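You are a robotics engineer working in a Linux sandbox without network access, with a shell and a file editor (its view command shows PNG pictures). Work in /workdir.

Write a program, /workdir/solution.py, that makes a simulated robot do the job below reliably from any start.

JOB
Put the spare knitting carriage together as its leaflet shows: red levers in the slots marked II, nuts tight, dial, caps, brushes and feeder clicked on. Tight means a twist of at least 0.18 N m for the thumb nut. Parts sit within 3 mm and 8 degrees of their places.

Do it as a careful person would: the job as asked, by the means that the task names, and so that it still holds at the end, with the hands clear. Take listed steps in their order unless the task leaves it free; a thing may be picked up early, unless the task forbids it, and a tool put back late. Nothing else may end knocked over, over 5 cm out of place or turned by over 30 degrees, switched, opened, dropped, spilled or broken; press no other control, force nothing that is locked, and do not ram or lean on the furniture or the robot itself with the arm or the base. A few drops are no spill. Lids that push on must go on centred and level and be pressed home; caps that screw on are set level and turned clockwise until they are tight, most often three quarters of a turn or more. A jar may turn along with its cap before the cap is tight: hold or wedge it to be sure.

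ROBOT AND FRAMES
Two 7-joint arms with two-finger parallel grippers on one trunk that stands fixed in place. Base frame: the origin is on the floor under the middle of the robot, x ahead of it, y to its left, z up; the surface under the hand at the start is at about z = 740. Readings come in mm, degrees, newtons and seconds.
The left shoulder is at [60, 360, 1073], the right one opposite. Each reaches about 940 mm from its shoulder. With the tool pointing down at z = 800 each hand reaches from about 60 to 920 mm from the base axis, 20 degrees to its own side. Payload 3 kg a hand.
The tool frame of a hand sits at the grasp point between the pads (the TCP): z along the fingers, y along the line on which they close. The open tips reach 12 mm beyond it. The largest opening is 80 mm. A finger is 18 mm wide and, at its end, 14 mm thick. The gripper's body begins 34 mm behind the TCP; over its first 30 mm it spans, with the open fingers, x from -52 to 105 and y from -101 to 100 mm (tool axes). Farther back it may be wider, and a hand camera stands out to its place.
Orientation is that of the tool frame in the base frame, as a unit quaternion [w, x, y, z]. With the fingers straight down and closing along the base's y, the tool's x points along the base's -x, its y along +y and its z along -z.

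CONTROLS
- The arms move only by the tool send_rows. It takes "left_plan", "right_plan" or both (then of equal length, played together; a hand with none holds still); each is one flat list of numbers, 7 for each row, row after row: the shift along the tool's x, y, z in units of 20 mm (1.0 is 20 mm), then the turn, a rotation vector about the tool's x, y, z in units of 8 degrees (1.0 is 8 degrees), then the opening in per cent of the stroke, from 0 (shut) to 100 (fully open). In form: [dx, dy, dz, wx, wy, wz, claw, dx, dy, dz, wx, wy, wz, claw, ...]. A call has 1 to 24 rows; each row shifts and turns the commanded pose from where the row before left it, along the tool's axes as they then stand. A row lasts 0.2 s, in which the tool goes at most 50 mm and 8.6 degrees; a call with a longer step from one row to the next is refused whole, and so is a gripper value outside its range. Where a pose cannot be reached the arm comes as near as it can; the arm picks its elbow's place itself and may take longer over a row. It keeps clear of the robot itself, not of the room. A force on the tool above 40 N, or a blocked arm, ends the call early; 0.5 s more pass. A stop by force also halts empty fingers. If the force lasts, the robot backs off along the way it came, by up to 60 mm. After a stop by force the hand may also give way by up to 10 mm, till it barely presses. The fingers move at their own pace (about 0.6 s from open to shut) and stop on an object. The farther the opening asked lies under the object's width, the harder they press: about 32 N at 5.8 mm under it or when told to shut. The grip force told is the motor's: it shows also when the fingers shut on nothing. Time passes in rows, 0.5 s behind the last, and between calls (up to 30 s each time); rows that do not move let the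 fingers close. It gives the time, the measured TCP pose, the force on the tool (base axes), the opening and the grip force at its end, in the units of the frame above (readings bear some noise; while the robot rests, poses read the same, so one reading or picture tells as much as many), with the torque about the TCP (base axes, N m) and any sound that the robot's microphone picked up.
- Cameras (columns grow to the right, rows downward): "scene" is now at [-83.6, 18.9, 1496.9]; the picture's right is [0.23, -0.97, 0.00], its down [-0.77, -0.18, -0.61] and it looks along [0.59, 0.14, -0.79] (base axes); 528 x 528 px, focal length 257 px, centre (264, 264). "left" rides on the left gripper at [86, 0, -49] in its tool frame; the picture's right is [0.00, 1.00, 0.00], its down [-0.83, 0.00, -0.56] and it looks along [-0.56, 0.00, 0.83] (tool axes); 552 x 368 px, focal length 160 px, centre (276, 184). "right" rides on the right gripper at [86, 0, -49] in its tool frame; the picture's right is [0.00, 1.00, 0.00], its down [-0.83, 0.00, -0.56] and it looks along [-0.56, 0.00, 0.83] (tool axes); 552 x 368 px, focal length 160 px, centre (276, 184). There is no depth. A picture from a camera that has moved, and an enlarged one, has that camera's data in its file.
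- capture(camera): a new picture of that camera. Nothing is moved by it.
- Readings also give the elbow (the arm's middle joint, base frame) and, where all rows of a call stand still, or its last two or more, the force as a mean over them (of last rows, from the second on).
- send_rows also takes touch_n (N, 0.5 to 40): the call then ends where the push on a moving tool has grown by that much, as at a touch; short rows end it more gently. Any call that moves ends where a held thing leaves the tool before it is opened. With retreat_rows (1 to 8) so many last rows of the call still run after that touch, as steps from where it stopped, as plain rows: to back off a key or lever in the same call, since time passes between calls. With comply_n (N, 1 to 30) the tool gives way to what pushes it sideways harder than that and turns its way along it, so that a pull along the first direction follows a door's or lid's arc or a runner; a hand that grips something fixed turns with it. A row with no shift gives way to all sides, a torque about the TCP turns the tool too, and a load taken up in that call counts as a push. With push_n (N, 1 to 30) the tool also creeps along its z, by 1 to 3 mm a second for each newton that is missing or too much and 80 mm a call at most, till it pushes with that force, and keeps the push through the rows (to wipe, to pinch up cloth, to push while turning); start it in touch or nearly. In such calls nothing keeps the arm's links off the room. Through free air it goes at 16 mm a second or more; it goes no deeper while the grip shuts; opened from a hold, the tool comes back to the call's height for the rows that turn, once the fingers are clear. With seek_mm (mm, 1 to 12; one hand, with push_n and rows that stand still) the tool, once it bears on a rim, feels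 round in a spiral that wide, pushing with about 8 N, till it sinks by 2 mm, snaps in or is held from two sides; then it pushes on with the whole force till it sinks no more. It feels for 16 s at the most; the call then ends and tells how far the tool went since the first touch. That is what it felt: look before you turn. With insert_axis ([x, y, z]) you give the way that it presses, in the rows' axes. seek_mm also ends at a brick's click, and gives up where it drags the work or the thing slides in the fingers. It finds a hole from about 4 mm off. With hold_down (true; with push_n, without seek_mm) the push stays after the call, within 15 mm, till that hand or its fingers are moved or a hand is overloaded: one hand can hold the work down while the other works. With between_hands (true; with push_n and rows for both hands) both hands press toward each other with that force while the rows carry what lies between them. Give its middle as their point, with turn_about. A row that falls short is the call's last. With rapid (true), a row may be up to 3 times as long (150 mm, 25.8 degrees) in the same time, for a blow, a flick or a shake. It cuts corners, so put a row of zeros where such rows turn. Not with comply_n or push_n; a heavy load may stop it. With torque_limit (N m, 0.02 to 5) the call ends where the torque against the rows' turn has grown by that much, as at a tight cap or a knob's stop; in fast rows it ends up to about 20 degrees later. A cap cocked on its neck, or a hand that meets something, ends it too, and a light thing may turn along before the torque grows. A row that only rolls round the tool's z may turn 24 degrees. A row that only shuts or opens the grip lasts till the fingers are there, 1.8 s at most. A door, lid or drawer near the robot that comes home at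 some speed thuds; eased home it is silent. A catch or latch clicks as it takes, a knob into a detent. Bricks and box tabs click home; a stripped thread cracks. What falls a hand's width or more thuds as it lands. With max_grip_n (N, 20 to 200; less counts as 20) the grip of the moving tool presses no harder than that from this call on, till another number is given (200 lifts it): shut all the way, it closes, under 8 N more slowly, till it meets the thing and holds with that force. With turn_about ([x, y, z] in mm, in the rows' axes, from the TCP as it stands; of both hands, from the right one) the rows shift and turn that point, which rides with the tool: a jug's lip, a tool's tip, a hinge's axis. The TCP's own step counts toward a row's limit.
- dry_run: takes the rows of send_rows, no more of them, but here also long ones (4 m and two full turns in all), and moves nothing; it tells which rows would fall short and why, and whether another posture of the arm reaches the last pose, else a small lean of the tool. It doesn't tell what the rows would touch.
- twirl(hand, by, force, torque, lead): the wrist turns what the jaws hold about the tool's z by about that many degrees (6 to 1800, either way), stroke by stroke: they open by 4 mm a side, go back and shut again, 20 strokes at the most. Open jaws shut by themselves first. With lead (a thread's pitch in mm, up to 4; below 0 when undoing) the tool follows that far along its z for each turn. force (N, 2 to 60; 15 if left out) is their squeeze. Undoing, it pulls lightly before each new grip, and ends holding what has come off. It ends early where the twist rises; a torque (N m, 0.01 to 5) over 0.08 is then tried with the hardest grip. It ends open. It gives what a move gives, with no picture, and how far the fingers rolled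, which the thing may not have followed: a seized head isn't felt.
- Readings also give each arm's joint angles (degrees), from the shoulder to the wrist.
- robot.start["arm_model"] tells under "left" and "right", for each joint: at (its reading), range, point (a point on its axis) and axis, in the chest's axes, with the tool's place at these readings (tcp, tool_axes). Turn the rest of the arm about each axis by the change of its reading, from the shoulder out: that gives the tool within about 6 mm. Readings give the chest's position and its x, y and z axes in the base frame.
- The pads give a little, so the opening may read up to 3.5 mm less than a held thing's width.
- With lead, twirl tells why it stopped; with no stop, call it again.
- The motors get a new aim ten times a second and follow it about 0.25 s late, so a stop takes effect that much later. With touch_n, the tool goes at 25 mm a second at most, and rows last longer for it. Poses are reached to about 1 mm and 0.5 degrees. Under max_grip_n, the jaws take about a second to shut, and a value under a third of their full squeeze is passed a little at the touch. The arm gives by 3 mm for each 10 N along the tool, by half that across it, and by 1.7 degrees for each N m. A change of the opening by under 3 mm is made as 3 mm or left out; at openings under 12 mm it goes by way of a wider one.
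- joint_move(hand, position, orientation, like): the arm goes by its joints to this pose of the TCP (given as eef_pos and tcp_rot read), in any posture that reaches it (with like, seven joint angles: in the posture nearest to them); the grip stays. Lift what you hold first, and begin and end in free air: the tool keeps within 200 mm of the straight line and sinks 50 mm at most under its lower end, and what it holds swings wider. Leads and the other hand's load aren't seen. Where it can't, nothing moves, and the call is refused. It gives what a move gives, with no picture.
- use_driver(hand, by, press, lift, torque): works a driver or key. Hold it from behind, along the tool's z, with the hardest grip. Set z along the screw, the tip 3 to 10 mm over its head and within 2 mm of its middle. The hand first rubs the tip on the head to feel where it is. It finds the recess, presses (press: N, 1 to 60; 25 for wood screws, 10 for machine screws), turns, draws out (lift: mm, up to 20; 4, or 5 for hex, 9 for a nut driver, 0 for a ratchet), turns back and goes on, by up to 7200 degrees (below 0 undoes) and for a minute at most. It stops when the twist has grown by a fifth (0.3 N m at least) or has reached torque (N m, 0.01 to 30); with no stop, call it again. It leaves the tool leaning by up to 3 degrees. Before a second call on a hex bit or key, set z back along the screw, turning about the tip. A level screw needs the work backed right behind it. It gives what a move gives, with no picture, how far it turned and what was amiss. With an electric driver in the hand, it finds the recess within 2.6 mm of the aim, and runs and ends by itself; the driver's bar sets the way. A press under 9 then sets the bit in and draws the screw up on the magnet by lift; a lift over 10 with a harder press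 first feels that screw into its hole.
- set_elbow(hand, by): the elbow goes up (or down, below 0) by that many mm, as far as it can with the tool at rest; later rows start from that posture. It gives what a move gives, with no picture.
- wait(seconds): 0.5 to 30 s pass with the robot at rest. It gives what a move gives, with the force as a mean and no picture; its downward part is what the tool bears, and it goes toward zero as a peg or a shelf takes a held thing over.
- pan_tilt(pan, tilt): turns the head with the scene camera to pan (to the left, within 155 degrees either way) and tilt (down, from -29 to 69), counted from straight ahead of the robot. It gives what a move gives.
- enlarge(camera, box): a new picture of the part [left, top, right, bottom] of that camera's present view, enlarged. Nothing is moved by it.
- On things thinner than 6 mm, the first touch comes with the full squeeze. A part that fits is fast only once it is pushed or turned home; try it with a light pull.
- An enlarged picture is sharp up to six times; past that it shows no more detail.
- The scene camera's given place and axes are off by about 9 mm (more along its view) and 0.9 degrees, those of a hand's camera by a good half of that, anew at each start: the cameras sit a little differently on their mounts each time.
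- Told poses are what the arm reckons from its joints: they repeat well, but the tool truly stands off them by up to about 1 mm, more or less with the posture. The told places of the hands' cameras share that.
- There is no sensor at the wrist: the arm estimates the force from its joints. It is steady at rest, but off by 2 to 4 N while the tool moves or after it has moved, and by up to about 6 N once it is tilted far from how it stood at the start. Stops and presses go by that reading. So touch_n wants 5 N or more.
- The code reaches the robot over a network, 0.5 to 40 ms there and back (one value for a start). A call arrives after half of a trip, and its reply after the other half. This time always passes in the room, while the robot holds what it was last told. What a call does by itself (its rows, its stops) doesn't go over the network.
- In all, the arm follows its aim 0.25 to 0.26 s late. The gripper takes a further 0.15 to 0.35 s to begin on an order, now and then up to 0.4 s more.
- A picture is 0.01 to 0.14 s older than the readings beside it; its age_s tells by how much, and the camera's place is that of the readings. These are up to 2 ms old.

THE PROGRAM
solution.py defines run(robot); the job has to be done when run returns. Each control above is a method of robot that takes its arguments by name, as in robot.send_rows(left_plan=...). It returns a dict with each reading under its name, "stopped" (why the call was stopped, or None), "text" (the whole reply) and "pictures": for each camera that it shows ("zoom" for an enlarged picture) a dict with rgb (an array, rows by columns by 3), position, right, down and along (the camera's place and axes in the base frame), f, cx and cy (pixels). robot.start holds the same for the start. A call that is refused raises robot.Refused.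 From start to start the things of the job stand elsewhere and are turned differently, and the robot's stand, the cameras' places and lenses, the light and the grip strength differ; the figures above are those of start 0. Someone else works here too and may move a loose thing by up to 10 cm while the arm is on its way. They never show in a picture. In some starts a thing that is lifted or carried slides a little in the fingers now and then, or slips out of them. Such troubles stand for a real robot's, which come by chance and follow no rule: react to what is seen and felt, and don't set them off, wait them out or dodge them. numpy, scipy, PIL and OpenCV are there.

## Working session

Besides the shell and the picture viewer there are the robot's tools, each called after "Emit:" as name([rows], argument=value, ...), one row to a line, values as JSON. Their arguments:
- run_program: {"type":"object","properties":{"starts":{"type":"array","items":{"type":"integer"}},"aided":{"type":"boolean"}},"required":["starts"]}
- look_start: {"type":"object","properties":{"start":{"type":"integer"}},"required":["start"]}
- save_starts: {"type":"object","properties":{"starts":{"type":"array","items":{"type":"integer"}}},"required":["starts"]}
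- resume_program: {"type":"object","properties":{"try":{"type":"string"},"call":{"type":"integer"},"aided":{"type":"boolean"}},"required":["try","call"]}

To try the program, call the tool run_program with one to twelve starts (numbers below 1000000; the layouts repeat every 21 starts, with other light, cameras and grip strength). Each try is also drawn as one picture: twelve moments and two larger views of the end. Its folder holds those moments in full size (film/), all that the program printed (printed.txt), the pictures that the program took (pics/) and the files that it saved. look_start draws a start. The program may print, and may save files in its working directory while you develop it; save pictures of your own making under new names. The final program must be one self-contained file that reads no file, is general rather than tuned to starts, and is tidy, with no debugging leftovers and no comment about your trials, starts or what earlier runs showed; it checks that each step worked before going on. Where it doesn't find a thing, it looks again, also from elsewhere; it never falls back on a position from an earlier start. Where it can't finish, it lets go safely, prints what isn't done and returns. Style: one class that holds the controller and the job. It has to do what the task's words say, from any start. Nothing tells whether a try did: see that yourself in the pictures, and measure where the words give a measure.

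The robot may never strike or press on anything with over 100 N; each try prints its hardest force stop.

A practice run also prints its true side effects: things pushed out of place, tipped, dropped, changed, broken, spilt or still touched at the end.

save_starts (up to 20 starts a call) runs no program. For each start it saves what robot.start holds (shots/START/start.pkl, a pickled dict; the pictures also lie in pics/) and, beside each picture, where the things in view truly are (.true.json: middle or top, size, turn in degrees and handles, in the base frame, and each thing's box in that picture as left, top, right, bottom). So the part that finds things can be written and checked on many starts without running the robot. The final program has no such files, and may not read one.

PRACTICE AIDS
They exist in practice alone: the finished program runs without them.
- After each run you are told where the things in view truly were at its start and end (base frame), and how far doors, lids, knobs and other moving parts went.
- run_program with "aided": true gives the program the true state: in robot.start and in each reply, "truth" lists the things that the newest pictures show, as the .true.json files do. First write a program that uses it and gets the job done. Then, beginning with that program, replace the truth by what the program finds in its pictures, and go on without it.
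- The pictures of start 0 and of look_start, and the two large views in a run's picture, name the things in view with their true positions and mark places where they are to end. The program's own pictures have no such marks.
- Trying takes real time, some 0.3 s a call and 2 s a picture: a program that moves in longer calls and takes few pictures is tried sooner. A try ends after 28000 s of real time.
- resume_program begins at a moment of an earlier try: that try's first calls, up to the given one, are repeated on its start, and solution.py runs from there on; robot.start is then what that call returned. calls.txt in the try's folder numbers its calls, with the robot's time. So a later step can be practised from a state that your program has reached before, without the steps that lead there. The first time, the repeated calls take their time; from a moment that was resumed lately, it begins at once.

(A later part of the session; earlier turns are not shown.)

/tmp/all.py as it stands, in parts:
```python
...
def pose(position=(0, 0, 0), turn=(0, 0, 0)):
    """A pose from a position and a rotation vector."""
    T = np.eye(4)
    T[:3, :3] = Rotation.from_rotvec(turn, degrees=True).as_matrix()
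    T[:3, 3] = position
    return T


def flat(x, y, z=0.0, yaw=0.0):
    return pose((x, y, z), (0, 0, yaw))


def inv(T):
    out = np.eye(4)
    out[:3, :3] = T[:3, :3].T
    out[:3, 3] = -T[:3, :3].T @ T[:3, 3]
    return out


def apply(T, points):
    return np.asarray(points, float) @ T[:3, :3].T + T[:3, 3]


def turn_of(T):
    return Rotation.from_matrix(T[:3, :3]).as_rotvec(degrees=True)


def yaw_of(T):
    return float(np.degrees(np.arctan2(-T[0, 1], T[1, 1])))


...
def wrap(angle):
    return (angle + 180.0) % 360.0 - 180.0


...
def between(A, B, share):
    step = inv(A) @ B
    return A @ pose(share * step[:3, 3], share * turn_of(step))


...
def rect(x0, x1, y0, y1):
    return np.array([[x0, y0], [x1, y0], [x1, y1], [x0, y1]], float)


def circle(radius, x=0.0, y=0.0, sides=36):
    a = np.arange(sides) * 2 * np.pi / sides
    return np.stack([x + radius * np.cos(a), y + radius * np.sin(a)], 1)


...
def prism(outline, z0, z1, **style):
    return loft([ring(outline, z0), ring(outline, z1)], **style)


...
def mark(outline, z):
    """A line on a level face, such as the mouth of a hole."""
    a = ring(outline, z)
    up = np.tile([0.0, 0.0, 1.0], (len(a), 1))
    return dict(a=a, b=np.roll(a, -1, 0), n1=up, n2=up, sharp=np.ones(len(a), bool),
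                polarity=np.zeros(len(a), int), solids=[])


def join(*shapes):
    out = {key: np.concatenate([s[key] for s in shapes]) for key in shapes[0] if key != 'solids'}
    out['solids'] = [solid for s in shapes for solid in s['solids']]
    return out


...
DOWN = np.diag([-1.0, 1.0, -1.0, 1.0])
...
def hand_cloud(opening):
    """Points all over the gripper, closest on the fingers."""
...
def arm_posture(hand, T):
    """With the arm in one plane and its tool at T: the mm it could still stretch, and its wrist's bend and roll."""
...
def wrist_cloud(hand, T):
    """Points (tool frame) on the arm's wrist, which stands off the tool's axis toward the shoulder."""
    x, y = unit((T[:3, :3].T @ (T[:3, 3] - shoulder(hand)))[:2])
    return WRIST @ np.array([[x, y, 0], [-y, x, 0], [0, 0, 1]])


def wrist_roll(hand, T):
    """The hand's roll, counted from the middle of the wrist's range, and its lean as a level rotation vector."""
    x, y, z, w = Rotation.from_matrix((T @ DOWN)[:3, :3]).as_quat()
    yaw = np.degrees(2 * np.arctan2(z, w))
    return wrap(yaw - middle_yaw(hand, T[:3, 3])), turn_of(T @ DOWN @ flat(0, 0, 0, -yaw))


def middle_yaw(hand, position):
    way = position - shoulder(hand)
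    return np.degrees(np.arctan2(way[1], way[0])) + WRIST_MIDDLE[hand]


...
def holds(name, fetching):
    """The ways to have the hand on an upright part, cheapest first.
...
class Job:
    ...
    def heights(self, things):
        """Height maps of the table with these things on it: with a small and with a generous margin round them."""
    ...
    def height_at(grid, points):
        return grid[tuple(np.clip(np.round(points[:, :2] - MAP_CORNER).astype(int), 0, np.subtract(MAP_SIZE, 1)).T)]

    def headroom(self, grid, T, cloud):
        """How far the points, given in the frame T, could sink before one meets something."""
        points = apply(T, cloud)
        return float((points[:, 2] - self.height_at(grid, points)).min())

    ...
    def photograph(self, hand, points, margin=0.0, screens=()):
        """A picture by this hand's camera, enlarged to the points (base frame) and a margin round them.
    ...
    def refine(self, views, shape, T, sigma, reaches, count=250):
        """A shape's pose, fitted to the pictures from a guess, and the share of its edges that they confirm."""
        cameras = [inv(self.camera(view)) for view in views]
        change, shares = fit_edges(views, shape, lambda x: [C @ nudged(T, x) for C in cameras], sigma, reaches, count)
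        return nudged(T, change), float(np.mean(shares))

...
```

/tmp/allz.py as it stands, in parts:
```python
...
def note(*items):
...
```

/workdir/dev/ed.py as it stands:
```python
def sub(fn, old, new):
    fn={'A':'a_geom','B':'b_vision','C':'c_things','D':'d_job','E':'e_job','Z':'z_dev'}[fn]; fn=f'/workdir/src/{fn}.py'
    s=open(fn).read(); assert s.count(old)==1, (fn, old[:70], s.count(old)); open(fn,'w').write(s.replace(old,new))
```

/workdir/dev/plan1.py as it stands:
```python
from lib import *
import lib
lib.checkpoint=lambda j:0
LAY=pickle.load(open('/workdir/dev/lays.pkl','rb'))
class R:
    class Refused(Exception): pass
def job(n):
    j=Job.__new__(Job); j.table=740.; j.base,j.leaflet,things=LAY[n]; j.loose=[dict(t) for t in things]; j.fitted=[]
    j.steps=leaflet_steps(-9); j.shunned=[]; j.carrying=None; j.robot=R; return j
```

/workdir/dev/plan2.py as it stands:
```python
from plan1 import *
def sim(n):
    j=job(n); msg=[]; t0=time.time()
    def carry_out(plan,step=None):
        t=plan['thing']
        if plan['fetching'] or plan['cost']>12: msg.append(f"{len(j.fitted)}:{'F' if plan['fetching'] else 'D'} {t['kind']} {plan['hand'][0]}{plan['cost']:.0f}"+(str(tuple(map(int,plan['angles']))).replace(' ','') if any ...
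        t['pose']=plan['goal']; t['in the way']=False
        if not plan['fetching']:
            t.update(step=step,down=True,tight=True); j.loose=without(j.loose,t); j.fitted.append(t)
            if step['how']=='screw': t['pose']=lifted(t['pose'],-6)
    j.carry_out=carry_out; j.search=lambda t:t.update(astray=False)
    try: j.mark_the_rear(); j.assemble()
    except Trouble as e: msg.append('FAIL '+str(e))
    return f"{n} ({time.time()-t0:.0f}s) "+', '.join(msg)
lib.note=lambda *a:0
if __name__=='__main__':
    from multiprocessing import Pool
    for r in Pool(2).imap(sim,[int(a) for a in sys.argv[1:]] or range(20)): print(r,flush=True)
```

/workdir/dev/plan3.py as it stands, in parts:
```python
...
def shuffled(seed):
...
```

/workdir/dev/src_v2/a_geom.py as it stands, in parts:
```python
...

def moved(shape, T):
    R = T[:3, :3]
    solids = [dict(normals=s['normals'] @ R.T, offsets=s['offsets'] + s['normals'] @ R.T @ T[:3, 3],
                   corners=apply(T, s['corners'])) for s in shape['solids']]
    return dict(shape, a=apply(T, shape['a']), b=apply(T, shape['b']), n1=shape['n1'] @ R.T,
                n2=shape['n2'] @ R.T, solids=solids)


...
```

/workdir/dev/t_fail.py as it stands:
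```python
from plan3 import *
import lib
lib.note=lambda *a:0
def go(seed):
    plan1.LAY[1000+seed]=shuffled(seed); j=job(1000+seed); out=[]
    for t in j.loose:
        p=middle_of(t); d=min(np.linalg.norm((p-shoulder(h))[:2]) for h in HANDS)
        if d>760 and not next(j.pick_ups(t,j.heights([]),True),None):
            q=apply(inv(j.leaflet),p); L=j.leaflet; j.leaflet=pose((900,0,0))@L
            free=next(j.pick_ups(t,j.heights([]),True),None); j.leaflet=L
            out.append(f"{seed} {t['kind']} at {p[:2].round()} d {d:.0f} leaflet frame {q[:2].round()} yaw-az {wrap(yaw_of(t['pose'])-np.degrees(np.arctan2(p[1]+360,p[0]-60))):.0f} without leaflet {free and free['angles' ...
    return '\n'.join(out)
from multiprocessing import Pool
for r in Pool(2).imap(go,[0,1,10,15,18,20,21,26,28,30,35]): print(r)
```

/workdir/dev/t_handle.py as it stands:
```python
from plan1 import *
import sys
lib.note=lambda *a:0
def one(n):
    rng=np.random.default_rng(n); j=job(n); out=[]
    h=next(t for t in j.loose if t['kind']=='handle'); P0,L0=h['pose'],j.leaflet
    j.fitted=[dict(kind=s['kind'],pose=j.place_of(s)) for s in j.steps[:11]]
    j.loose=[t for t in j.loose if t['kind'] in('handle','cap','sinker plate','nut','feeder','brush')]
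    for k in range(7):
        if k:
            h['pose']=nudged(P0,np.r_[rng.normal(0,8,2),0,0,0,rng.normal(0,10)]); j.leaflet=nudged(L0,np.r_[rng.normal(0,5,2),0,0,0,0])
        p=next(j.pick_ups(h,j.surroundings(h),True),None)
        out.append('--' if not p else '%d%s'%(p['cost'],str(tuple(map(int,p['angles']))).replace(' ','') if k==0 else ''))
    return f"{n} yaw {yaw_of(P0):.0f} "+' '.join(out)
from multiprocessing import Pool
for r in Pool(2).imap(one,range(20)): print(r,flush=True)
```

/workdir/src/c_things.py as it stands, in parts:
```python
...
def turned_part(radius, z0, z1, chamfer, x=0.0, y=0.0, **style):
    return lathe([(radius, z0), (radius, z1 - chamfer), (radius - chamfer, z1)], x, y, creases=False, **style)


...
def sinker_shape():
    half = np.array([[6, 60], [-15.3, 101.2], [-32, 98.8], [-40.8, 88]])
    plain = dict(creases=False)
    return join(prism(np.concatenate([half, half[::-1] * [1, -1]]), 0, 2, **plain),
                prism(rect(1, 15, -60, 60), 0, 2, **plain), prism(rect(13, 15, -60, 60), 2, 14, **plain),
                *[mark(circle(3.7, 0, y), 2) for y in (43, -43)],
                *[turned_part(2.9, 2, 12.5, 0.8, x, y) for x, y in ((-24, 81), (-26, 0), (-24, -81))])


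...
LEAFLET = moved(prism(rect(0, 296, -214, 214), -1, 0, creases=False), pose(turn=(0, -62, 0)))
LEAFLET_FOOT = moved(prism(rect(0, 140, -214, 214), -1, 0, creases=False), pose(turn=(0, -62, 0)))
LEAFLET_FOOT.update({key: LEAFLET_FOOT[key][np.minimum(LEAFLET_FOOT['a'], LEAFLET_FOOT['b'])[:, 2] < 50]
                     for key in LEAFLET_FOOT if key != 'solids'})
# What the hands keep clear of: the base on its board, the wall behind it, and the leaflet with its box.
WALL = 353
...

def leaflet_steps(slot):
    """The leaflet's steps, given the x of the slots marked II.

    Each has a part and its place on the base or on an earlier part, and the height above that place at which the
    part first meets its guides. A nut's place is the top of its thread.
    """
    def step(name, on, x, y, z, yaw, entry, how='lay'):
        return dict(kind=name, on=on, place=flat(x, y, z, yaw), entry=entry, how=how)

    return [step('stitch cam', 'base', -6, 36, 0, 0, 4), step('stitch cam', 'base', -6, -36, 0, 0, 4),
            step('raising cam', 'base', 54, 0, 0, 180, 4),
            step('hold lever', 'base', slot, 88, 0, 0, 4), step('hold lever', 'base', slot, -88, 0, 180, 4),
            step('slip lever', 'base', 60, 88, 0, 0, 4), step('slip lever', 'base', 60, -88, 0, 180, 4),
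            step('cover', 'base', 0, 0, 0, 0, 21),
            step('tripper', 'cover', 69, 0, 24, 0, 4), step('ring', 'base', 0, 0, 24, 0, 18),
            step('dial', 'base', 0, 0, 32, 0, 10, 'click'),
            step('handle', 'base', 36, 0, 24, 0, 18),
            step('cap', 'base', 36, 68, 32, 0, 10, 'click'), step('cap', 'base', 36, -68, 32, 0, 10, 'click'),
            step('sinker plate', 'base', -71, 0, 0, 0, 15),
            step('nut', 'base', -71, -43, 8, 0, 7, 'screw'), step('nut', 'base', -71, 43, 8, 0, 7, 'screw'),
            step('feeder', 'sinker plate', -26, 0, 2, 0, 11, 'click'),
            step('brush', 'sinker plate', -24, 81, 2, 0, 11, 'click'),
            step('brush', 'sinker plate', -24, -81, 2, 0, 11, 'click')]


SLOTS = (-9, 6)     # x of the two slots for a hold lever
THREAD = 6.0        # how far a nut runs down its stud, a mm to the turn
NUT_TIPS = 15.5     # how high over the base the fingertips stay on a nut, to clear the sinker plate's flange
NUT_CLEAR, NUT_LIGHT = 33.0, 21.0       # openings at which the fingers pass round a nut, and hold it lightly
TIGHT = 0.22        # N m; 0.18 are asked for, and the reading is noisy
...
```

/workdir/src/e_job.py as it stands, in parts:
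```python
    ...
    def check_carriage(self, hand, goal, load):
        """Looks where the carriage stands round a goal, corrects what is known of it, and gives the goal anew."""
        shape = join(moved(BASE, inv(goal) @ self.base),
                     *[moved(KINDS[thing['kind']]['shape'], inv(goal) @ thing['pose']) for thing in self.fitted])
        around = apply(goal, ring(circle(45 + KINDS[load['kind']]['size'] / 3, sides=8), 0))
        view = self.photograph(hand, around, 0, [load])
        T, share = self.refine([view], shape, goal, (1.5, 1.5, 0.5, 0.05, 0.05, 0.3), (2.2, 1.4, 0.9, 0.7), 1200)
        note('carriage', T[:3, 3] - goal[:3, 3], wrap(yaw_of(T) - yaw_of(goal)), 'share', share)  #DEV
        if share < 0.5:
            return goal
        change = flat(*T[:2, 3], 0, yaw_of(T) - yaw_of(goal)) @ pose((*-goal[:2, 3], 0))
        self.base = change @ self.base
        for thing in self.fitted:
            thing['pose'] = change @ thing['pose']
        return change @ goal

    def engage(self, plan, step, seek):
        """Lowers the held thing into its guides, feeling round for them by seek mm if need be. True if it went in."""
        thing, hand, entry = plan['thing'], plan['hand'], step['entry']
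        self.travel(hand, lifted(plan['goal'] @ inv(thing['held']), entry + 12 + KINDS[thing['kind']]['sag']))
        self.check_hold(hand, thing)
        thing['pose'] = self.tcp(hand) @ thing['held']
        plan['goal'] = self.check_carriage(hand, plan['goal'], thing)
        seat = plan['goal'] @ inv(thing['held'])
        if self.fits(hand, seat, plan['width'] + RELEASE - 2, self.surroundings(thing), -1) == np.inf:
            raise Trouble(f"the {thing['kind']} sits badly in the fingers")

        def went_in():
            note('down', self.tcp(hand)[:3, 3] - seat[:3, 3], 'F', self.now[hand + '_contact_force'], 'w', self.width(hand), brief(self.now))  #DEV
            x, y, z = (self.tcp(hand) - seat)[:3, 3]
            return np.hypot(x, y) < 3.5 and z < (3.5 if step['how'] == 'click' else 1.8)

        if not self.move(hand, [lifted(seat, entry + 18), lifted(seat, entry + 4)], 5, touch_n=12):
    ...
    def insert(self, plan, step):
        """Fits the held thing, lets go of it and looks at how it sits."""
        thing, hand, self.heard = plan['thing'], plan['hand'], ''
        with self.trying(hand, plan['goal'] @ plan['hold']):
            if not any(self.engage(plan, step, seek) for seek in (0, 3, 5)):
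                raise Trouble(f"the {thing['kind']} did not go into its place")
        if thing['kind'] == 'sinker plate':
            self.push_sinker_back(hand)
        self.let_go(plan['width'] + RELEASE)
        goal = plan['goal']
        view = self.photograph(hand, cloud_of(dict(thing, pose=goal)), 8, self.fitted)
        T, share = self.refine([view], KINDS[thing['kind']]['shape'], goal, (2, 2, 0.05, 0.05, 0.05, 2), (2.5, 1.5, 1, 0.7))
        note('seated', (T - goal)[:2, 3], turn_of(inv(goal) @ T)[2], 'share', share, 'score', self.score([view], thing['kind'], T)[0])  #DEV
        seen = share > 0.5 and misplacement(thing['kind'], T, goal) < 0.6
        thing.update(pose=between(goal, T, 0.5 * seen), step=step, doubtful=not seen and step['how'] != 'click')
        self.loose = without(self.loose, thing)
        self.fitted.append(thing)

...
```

View /tmp/m.png

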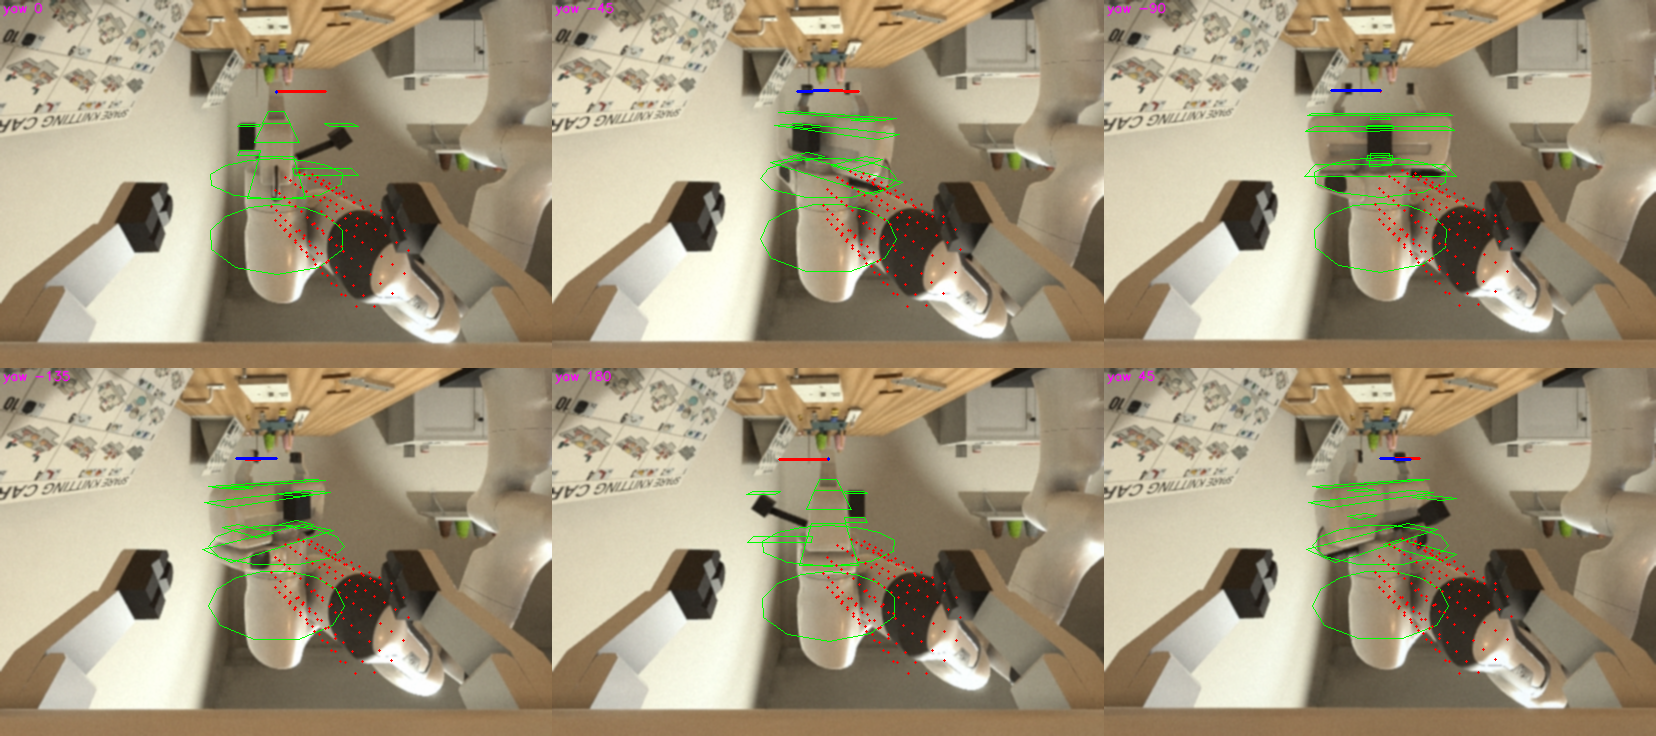

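```bash
cd /workdir/dev && python3 - <<'EOF'
from ed import sub
sub('C','''                     [(circle(95, sides=12), -200), (circle(95, sides=12), -118)],
''','''                     [(rect(-36, 36, -101, 101), -158), (rect(-33, 33, -101, 101), -115)],
                     [(circle(56, sides=12), -280), (circle(54, sides=12), -102)],
''')
EOF
python3 t_fail.py; python3 t_handle.py
```

```text
0 feeder at [ 900. -127.] d 872 leaflet frame [  91. -265.] yaw-az -141 without leaflet (-28, 0, 0)
1 stitch cam at [879. -38.] d 880 leaflet frame [  80. -254.] yaw-az -98 without leaflet (37, 0, 0)
10 tripper at [ 912. -181.] d 871 leaflet frame [ 123. -255.] yaw-az 98 without leaflet (-28, 0, 0)
15 feeder at [ 892. -112.] d 868 leaflet frame [  82. -254.] yaw-az -19 without leaflet (-28, 0, 0)
18 stitch cam at [ 870. -116.] d 846 leaflet frame [  72. -270.] yaw-az -112 without leaflet (-28, 0, 0)
20 stitch cam at [ 900. -127.] d 872 leaflet frame [  91. -265.] yaw-az -85 without leaflet (-28, 0, 0)
21 stitch cam at [879. -38.] d 880 leaflet frame [  80. -254.] yaw-az -24 without leaflet (37, 0, 0)
26 hold lever at [887. -40.] d 887 leaflet frame [  88. -284.] yaw-az -46 without leaflet (50, 0, 32, 9.0, 0)

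30 cap at [ 912. -181.] d 871 leaflet frame [ 123. -255.] yaw-az -47 without leaflet (-28, 0, 0)
35 feeder at [ 892. -112.] d 868 leaflet frame [  82. -254.] yaw-az -19 without leaflet (-28, 0, 0)
0 yaw 93 2(0,0,0) 3 4 1 0 3 2
1 yaw 106 8(-15,-7,0) 9 9 6 7 6 5
2 yaw 46 19(-28,21,0) 19 20 21 19 20 20
3 yaw 82 14(-15,0,-24) 26 22 14 11 10 11
4 yaw 163 9(0,21,0) 7 9 9 11 8 7
5 yaw 165 1(0,0,0) 1 1 1 1 1 1
6 yaw 25 9(0,21,0) 12 10 8 11 6 6
7 yaw 172 6(0,14,0) 7 6 7 8 6 6
8 yaw -1 6(0,14,0) 4 6 6 6 7 6
9 yaw 154 16(28,14,0) 15 16 13 16 13 15
10 yaw 9 0(0,0,0) 1 0 0 1 1 0
11 yaw 173 1(0,0,0) 0 1 1 1 1 1
12 yaw 94 5(-15,0,0) 8 8 4 8 5 5
13 yaw 3 11(0,21,0) 12 12 12 12 12 12
14 yaw 110 21(-15,-28,0) 26 22 28 21 24 18
15 yaw 14 0(0,0,0) 0 0 0 0 0 1
16 yaw 124 20(-15,-35,0) 20 19 27 22 19 17
17 yaw 115 9(-28,0,0) 9 9 7 9 9 11
18 yaw 111 9(-28,0,0) 11 14 9 9 9 11
19 yaw 79 22(-28,0,-8) 22 16 22 21 16 23
```

```bash
cd /workdir/dev && cat > t_why.py <<'EOF'
from plan3 import *
import lib
seed,name=int(sys.argv[1]),sys.argv[2]
plan1.LAY[1000+seed]=shuffled(seed); j=job(1000+seed)
t=max((t for t in j.loose if t['kind']==name),key=lambda t:t['pose'][0,3]); g=j.heights([]); out=[]
for w in holds(name,True):
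    for yaw in range(0,360,w['spin']):
        T=t['pose']@flat(0,0,0,yaw)@w['hold']; r,b,ro=arm_posture('right',T)
        if r>0:
            c=hand_cloud(round(w['opening'])); P=apply(T,c); room=P[:,2]-j.height_at(g[0],P); k=room.argmin()
            out.append((int((room<1).sum()),round(room.min()),c[k].round().tolist(),round(r),round(b),round(ro),round(wrist_roll('right',T)[0]),round(j.headroom(g[1],T,wrist_cloud('right',T))),w['angles'],round(yaw_of(T@DOWN))))
for o in sorted(out)[:14]: print(o)
EOF
python3 t_why.py 0 feeder; python3 t_why.py 18 "stitch cam"
```

```text
(0, 1, [-9.0, -34.0, 12.0], 9, 25, -144, -175, 21, (50, 7, 0), -118)
(0, 1, [-9.0, -34.0, 12.0], 16, 15, -151, 177, 13, (50, 7, 0), -126)
(0, 1, [-9.0, -34.0, 12.0], 20, 7, -161, 170, 7, (50, 7, 0), -133)
(0, 1, [-9.0, 34.0, 12.0], 4, 32, -158, 171, 25, (50, -7, 0), -126)
(0, 1, [-9.0, 34.0, 12.0], 7, 27, -171, 164, 35, (44, -7, 0), -133)
(0, 1, [-9.0, 34.0, 12.0], 12, 20, -165, 163, 17, (50, -7, 0), -133)
(0, 1, [-9.0, 34.0, 12.0], 14, 18, -180, 156, 30, (44, -7, 0), -141)
(0, 1, [-9.0, 34.0, 12.0], 18, 11, -173, 156, 10, (50, -7, 0), -141)
(0, 2, [-9.0, 14.0, 12.0], 0, 37, -148, -179, 24, (50, 0, 0, 0, 0), -118)
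(0, 2, [-9.0, 14.0, 12.0], 6, 28, -161, 174, 33, (44, 0, 0, 0, 0), -126)
(0, 2, [-9.0, 14.0, 12.0], 10, 23, -154, 174, 17, (50, 0, 0, 0, 0), -126)
(0, 2, [-9.0, 14.0, 12.0], 12, 19, -170, 166, 28, (44, 0, 0, 0, 0), -133)
(0, 2, [-9.0, 14.0, 12.0], 16, 14, -162, 166, 10, (50, 0, 0, 0, 0), -133)
(0, 2, [-9.0, 17.0, 12.0], 0, 37, -148, -179, 24, (50, 0, 0), -118)
(0, 2, [-9.0, 37.0, 12.0], 8, 43, -137, -166, 34, (50, 0, -8, 0, 0, -12), -103)
(0, 4, [-9.0, 37.0, 12.0], 9, 43, -138, -166, 36, (50, 0, -8, 1.5, 0, -12), -103)
(2, -1, [15.0, -73.0, -34.0], 47, -11, 148, 134, 9, (50, -7, 24), -161)
(4, -5, [15.0, -73.0, -34.0], 46, -3, 145, 134, 34, (44, -7, 24), -161)
(7, -29, [112.0, 10.0, -48.0], 7, 44, -142, -166, 51, (44, 0, -8, 1.7999999999999998, 0, -12), -103)
(8, -31, [112.0, 10.0, -48.0], 7, 44, -142, -166, 49, (44, 0, -8, 0, 0, -12), -103)
(12, -11, [15.0, -66.0, -34.0], 46, -12, 141, 137, 22, (50, 0, 24, 3.0, 0), -161)
(13, -14, [15.0, -80.0, -34.0], 44, -12, 144, 138, 17, (50, 0, 24, 0, 0, 12), -161)
(13, -12, [15.0, -80.0, -34.0], 45, -12, 144, 138, 18, (50, 0, 24, 1.5, 0, 12), -161)
(14, -17, [12.0, -67.0, -34.0], 41, 7, 143, 135, 60, (37, -7, 24), -161)
(14, -16, [12.0, -67.0, -34.0], 46, -4, 140, 137, 48, (44, 0, 24, 3.5999999999999996, 0), -161)
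(14, -14, [15.0, -66.0, -34.0], 45, -12, 141, 137, 19, (50, 0, 24), -161)
(14, -14, [15.0, -66.0, -34.0], 45, -12, 141, 137, 19, (50, 0, 24, 0, 0), -161)
(15, -16, [15.0, -80.0, -34.0], 45, -4, 142, 138, 45, (44, 0, 24, 1.7999999999999998, 0, 12), -161)
```

```bash
cd /workdir/dev && python3 - <<'EOF'
from ed import sub
sub('D','''        roll = max(abs(wrist_roll(hand, T)[0]), abs(roll) - min(0.3 * reach, 20))
        if roll > 156 or self.headroom(grids[1], T, wrist_cloud(hand, T)) < 5:
            return np.inf
''','''        roll, upright_roll = abs(roll), abs(wrist_roll(hand, T)[0])
        roll = max(min(roll, upright_roll), roll - min(0.3 * reach, 20))
        if roll > 156 or self.headroom(grids[1], T, wrist_cloud(hand, T)) < 5:
            return np.inf
''')
sub('D','''        return 8 * cramped + tried + 0.3 * max(0, 25 - reach) + 0.02 * roll + 0.1 * max(0, roll - 130, -bend)
''','''        strained = 0.3 * max(0, 25 - reach) + 0.1 * max(0, roll - 130, -bend) + max(0, upright_roll - 156)
        return 8 * cramped + tried + strained + 0.02 * roll
''')
sub('C','''    return wrap(yaw - middle_yaw(hand, T[:3, 3])), turn_of(T @ DOWN @ flat(0, 0, 0, -yaw))
''','''    roll = arm_posture(hand, T)[2]
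    return roll + wrap(yaw - middle_yaw(hand, T[:3, 3]) - roll), turn_of(T @ DOWN @ flat(0, 0, 0, -yaw))
''')
EOF
python3 t_fail.py; timeout 500 python3 plan2.py | cut -c1-330
```

```text
1 stitch cam at [879. -38.] d 880 leaflet frame [  80. -254.] yaw-az -98 without leaflet (37, 0, 0)
10 tripper at [ 912. -181.] d 871 leaflet frame [ 123. -255.] yaw-az 98 without leaflet (-28, 0, 0)


20 stitch cam at [ 900. -127.] d 872 leaflet frame [  91. -265.] yaw-az -85 without leaflet (-28, 0, 0)
21 stitch cam at [879. -38.] d 880 leaflet frame [  80. -254.] yaw-az -24 without leaflet (37, 0, 0)
26 hold lever at [887. -40.] d 887 leaflet frame [  88. -284.] yaw-az -46 without leaflet (50, 0, 32, 9.0, 0)



0 (8s) 19:F brush r47(-28,-14,0)
1 (12s) 6:F slip lever r52(-28,0,-32), 8:F tripper r23, 11:D handle l16(-8,0,0), 16:F nut r16, 19:D brush r14(-8,0,0)
2 (12s) 3:F hold lever l29(28,0,8), 4:F hold lever r34(37,0,8), 8:D tripper r23(-16,0,0), 11:F handle l35(-28,21,0), 13:F cap l28(0,0,0,9,0)
3 (7s) 8:D tripper r22(16,0,0), 10:F dial r29(-28,0,0), 11:F handle l30(-15,-21,0)
4 (10s) 0:F nut l25, 3:F hold lever r21(-15,0,0), 4:F hold lever l28(0,0,0,14,0), 5:F slip lever r16, 10:F dial r37(-28,-7,0), 11:F handle l26(0,21,0)
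5 (8s) 0:F nut l17, 1:F stitch cam l31(0,7,0), 2:D raising cam l14, 16:F nut r21(-15,0,0)
6 (7s) 8:D tripper l23(16,0,0), 11:F handle l25(0,21,0), 17:F feeder r57(37,0,0,7,0)
7 (7s) 1:F stitch cam r38(-28,-7,0), 2:D raising cam l14, 6:D slip lever r23(-16,0,0), 8:D tripper r19(8,0,0), 11:F handle l23(0,14,0)
8 (6s) 2:D raising cam l12, 3:F hold lever r16, 11:F handle l23(0,14,0)
9 (8s) 1:D stitch cam l16(-8,0,0), 6:F slip lever r38(28,0,24), 11:F handle l33(28,14,0)
10 (9s) 4:D hold lever r24(-16,0,0), 5:D slip lever r17(-8,0,0), 6:F slip lever r67(-28,-14,-32), 19:D brush r23(-16,0,0)
11 (6s) 2:F raising cam l44(-15,0,0,6,-5), 2:D raising cam l13, 8:F tripper r17, 8:D tripper l20(16,0,0), 16:F nut r25(-28,0,0), 18:D brush r19(-16,0,0), 19:D brush r23(-16,0,0)
12 (9s) 0:F brush l17, 2:D raising cam l13, 9:F ring r40(-28,0,0)
13 (8s) 1:D stitch cam l15(8,0,0), 2:D raising cam l22, 4:F hold lever r25(-28,0,0), 9:F ring r20, 10:F dial r24(-28,0,0), 11:F handle l28(0,21,0), 13:D cap l21(16,0,0), 16:F nut r16
14 (8s) 2:D raising cam l12, 8:F tripper r16, 11:F handle l37(-15,-28,0), 12:F cap r16, 19:D brush r16(-16,0,0)
15 (9s) 3:F hold lever r17, 8:D tripper r17(-8,0,0), 10:F dial r34(44,0,0), 17:F feeder r81(50,0,0,6,0), 19:D brush r17(-8,0,0)
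16 (9s) 4:F hold lever r43(44,0,-8), 8:F tripper l27(0,0,-8), 11:F handle l36(-15,-35,0), 13:D cap r17(-16,0,0), 16:F nut r24(-28,0,0), 18:D brush r22(-16,0,0)
17 (9s) 6:D slip lever r15(-8,0,0), 11:D handle l21(-16,0,0), 12:F cap r25(-28,0,0), 13:F cap r25(-28,0,0), 17:F feeder r26(0,0,0,11,0)
18 (8s) 0:F nut l17, 0:F stitch cam r27(0,-7,0), 1:F stitch cam r34(-28,0,8), 2:D raising cam l12, 8:D tripper r22(-16,0,0), 11:D handle l20(-16,0,0)
19 (7s) 2:F raising cam r17, 3:F hold lever r16, 8:F tripper r16, 11:F handle l39(-28,0,-8), 16:F nut r28(-28,0,0), 17:D feeder r21(-16,0,0)
```

```bash
cd /workdir/dev && python3 - <<'EOF'
from ed import sub
sub('A','''def moved(shape, T):
''','''def without_edges(shape, unwanted):
    """A shape without those edges for whose two ends unwanted(a, b) holds."""
    keep = ~unwanted(shape['a'].T, shape['b'].T)
    return dict(shape, **{key: shape[key][keep] for key in shape if key != 'solids'})


def moved(shape, T):
''')
sub('C','''    return join(prism(np.concatenate([half, half[::-1] * [1, -1]]), 0, 2, **plain),
                prism(rect(1, 15, -60, 60), 0, 2, **plain), prism(rect(13, 15, -60, 60), 2, 14, **plain),
                *[mark(circle(3.7, 0, y), 2) for y in (43, -43)],
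''','''    plate = join(prism(np.concatenate([half, half[::-1] * [1, -1]]), 0, 2, **plain),
                 prism(rect(6, 15, -60, 60), 0, 2, **plain))
    return join(without_edges(plate, lambda a, b: (a[0] == 6) & (b[0] == 6)),
                prism(rect(13, 15, -60, 60), 2, 14, **plain), *[mark(circle(3.7, 0, y), 2) for y in (43, -43)],
''')
sub('C','''LEAFLET_FOOT = moved(prism(rect(0, 140, -214, 214), -1, 0, creases=False), pose(turn=(0, -62, 0)))
LEAFLET_FOOT.update({key: LEAFLET_FOOT[key][np.minimum(LEAFLET_FOOT['a'], LEAFLET_FOOT['b'])[:, 2] < 50]
                     for key in LEAFLET_FOOT if key != 'solids'})
''','''LEAFLET_FOOT = without_edges(moved(prism(rect(0, 140, -214, 214), -1, 0, creases=False), pose(turn=(0, -62, 0))),
                             lambda a, b: (a[2] > 50) & (b[2] > 50))
''')
s=open('/workdir/src/c_things.py').read()
a=s.index('def leaflet_steps'); b=s.index('SLOTS = ')
s=s[:a]+'''def leaflet_steps(slot):
    """The leaflet's steps, given the x of the slots marked II.

    Each has a part and its place on the base or on an earlier part, the height above that place at which the part
    first meets its guides, and the pin that it goes over, if one shows. A nut's place is the top of its thread.
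    """
    def step(name, on, x, y, z, yaw, entry, how='lay', pin=None):
        return dict(kind=name, on=on, place=flat(x, y, z, yaw), entry=entry, how=how, pin=pin)

    def pin_top(radius, top, chamfer):
        return without_edges(turned_part(radius, top - 8, top, chamfer), lambda a, b: a[2] + b[2] < 2 * top - 15)

    post, stud, pin = pin_top(4, 9, 1), pin_top(3, 6.5, 1), pin_top(2.9, 10.5, 0.8)
    return [step('stitch cam', 'base', -6, 36, 0, 0, 4), step('stitch cam', 'base', -6, -36, 0, 0, 4),
            step('raising cam', 'base', 54, 0, 0, 180, 4),
            step('hold lever', 'base', slot, 88, 0, 0, 4), step('hold lever', 'base', slot, -88, 0, 180, 4),
            step('slip lever', 'base', 60, 88, 0, 0, 4), step('slip lever', 'base', 60, -88, 0, 180, 4),
            step('cover', 'base', 0, 0, 0, 0, 21),
            step('tripper', 'cover', 69, 0, 24, 0, 4), step('ring', 'base', 0, 0, 24, 0, 18),
            step('dial', 'base', 0, 0, 32, 0, 10, 'click'),
            step('handle', 'base', 36, 0, 24, 0, 18),
            *[step('cap', 'base', 36, y, 32, 0, 10, 'click', post) for y in (68, -68)],
            step('sinker plate', 'base', -71, 0, 0, 0, 15),
            *[step('nut', 'base', -71, y, 8, 0, 7, 'screw', stud) for y in (-43, 43)],
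            step('feeder', 'sinker plate', -26, 0, 2, 0, 11, 'click', pin),
            *[step('brush', 'sinker plate', -24, y, 2, 0, 11, 'click', pin) for y in (81, -81)]]


'''+s[b:]
open('/workdir/src/c_things.py','w').write(s)
sub('E','''        return change @ goal

''','''        return change @ goal

    def check_pin(self, hand, goal, pin, load):
        """Takes a close look at the pin that a part is to go over, and gives the goal anew."""
        view = self.photograph(hand, apply(goal, pin['a']), 8, [load])
        T, share = self.refine([view], pin, goal, (1, 1, 0.05, 0.05, 0.05, 0.05), (1.4, 0.9, 0.6, 0.5), 100)
        note('pin', T[:3, 3] - goal[:3, 3], 'share', share)  #DEV
        return between(goal, T, 0.8) if share > 0.6 else goal

''')
sub('E','''        seat = plan['goal'] @ inv(thing['held'])
        if self.fits''','''        goal = self.check_pin(hand, plan['goal'], step['pin'], thing) if step['pin'] else plan['goal']
        seat = goal @ inv(thing['held'])
        if self.fits''')
sub('E','pose=between(goal, T, 0.5 * seen)','pose=between(goal, T, 0.7 * seen)')
EOF
cd .. && python3 dev/build.py
```

```text
2047 lines
```

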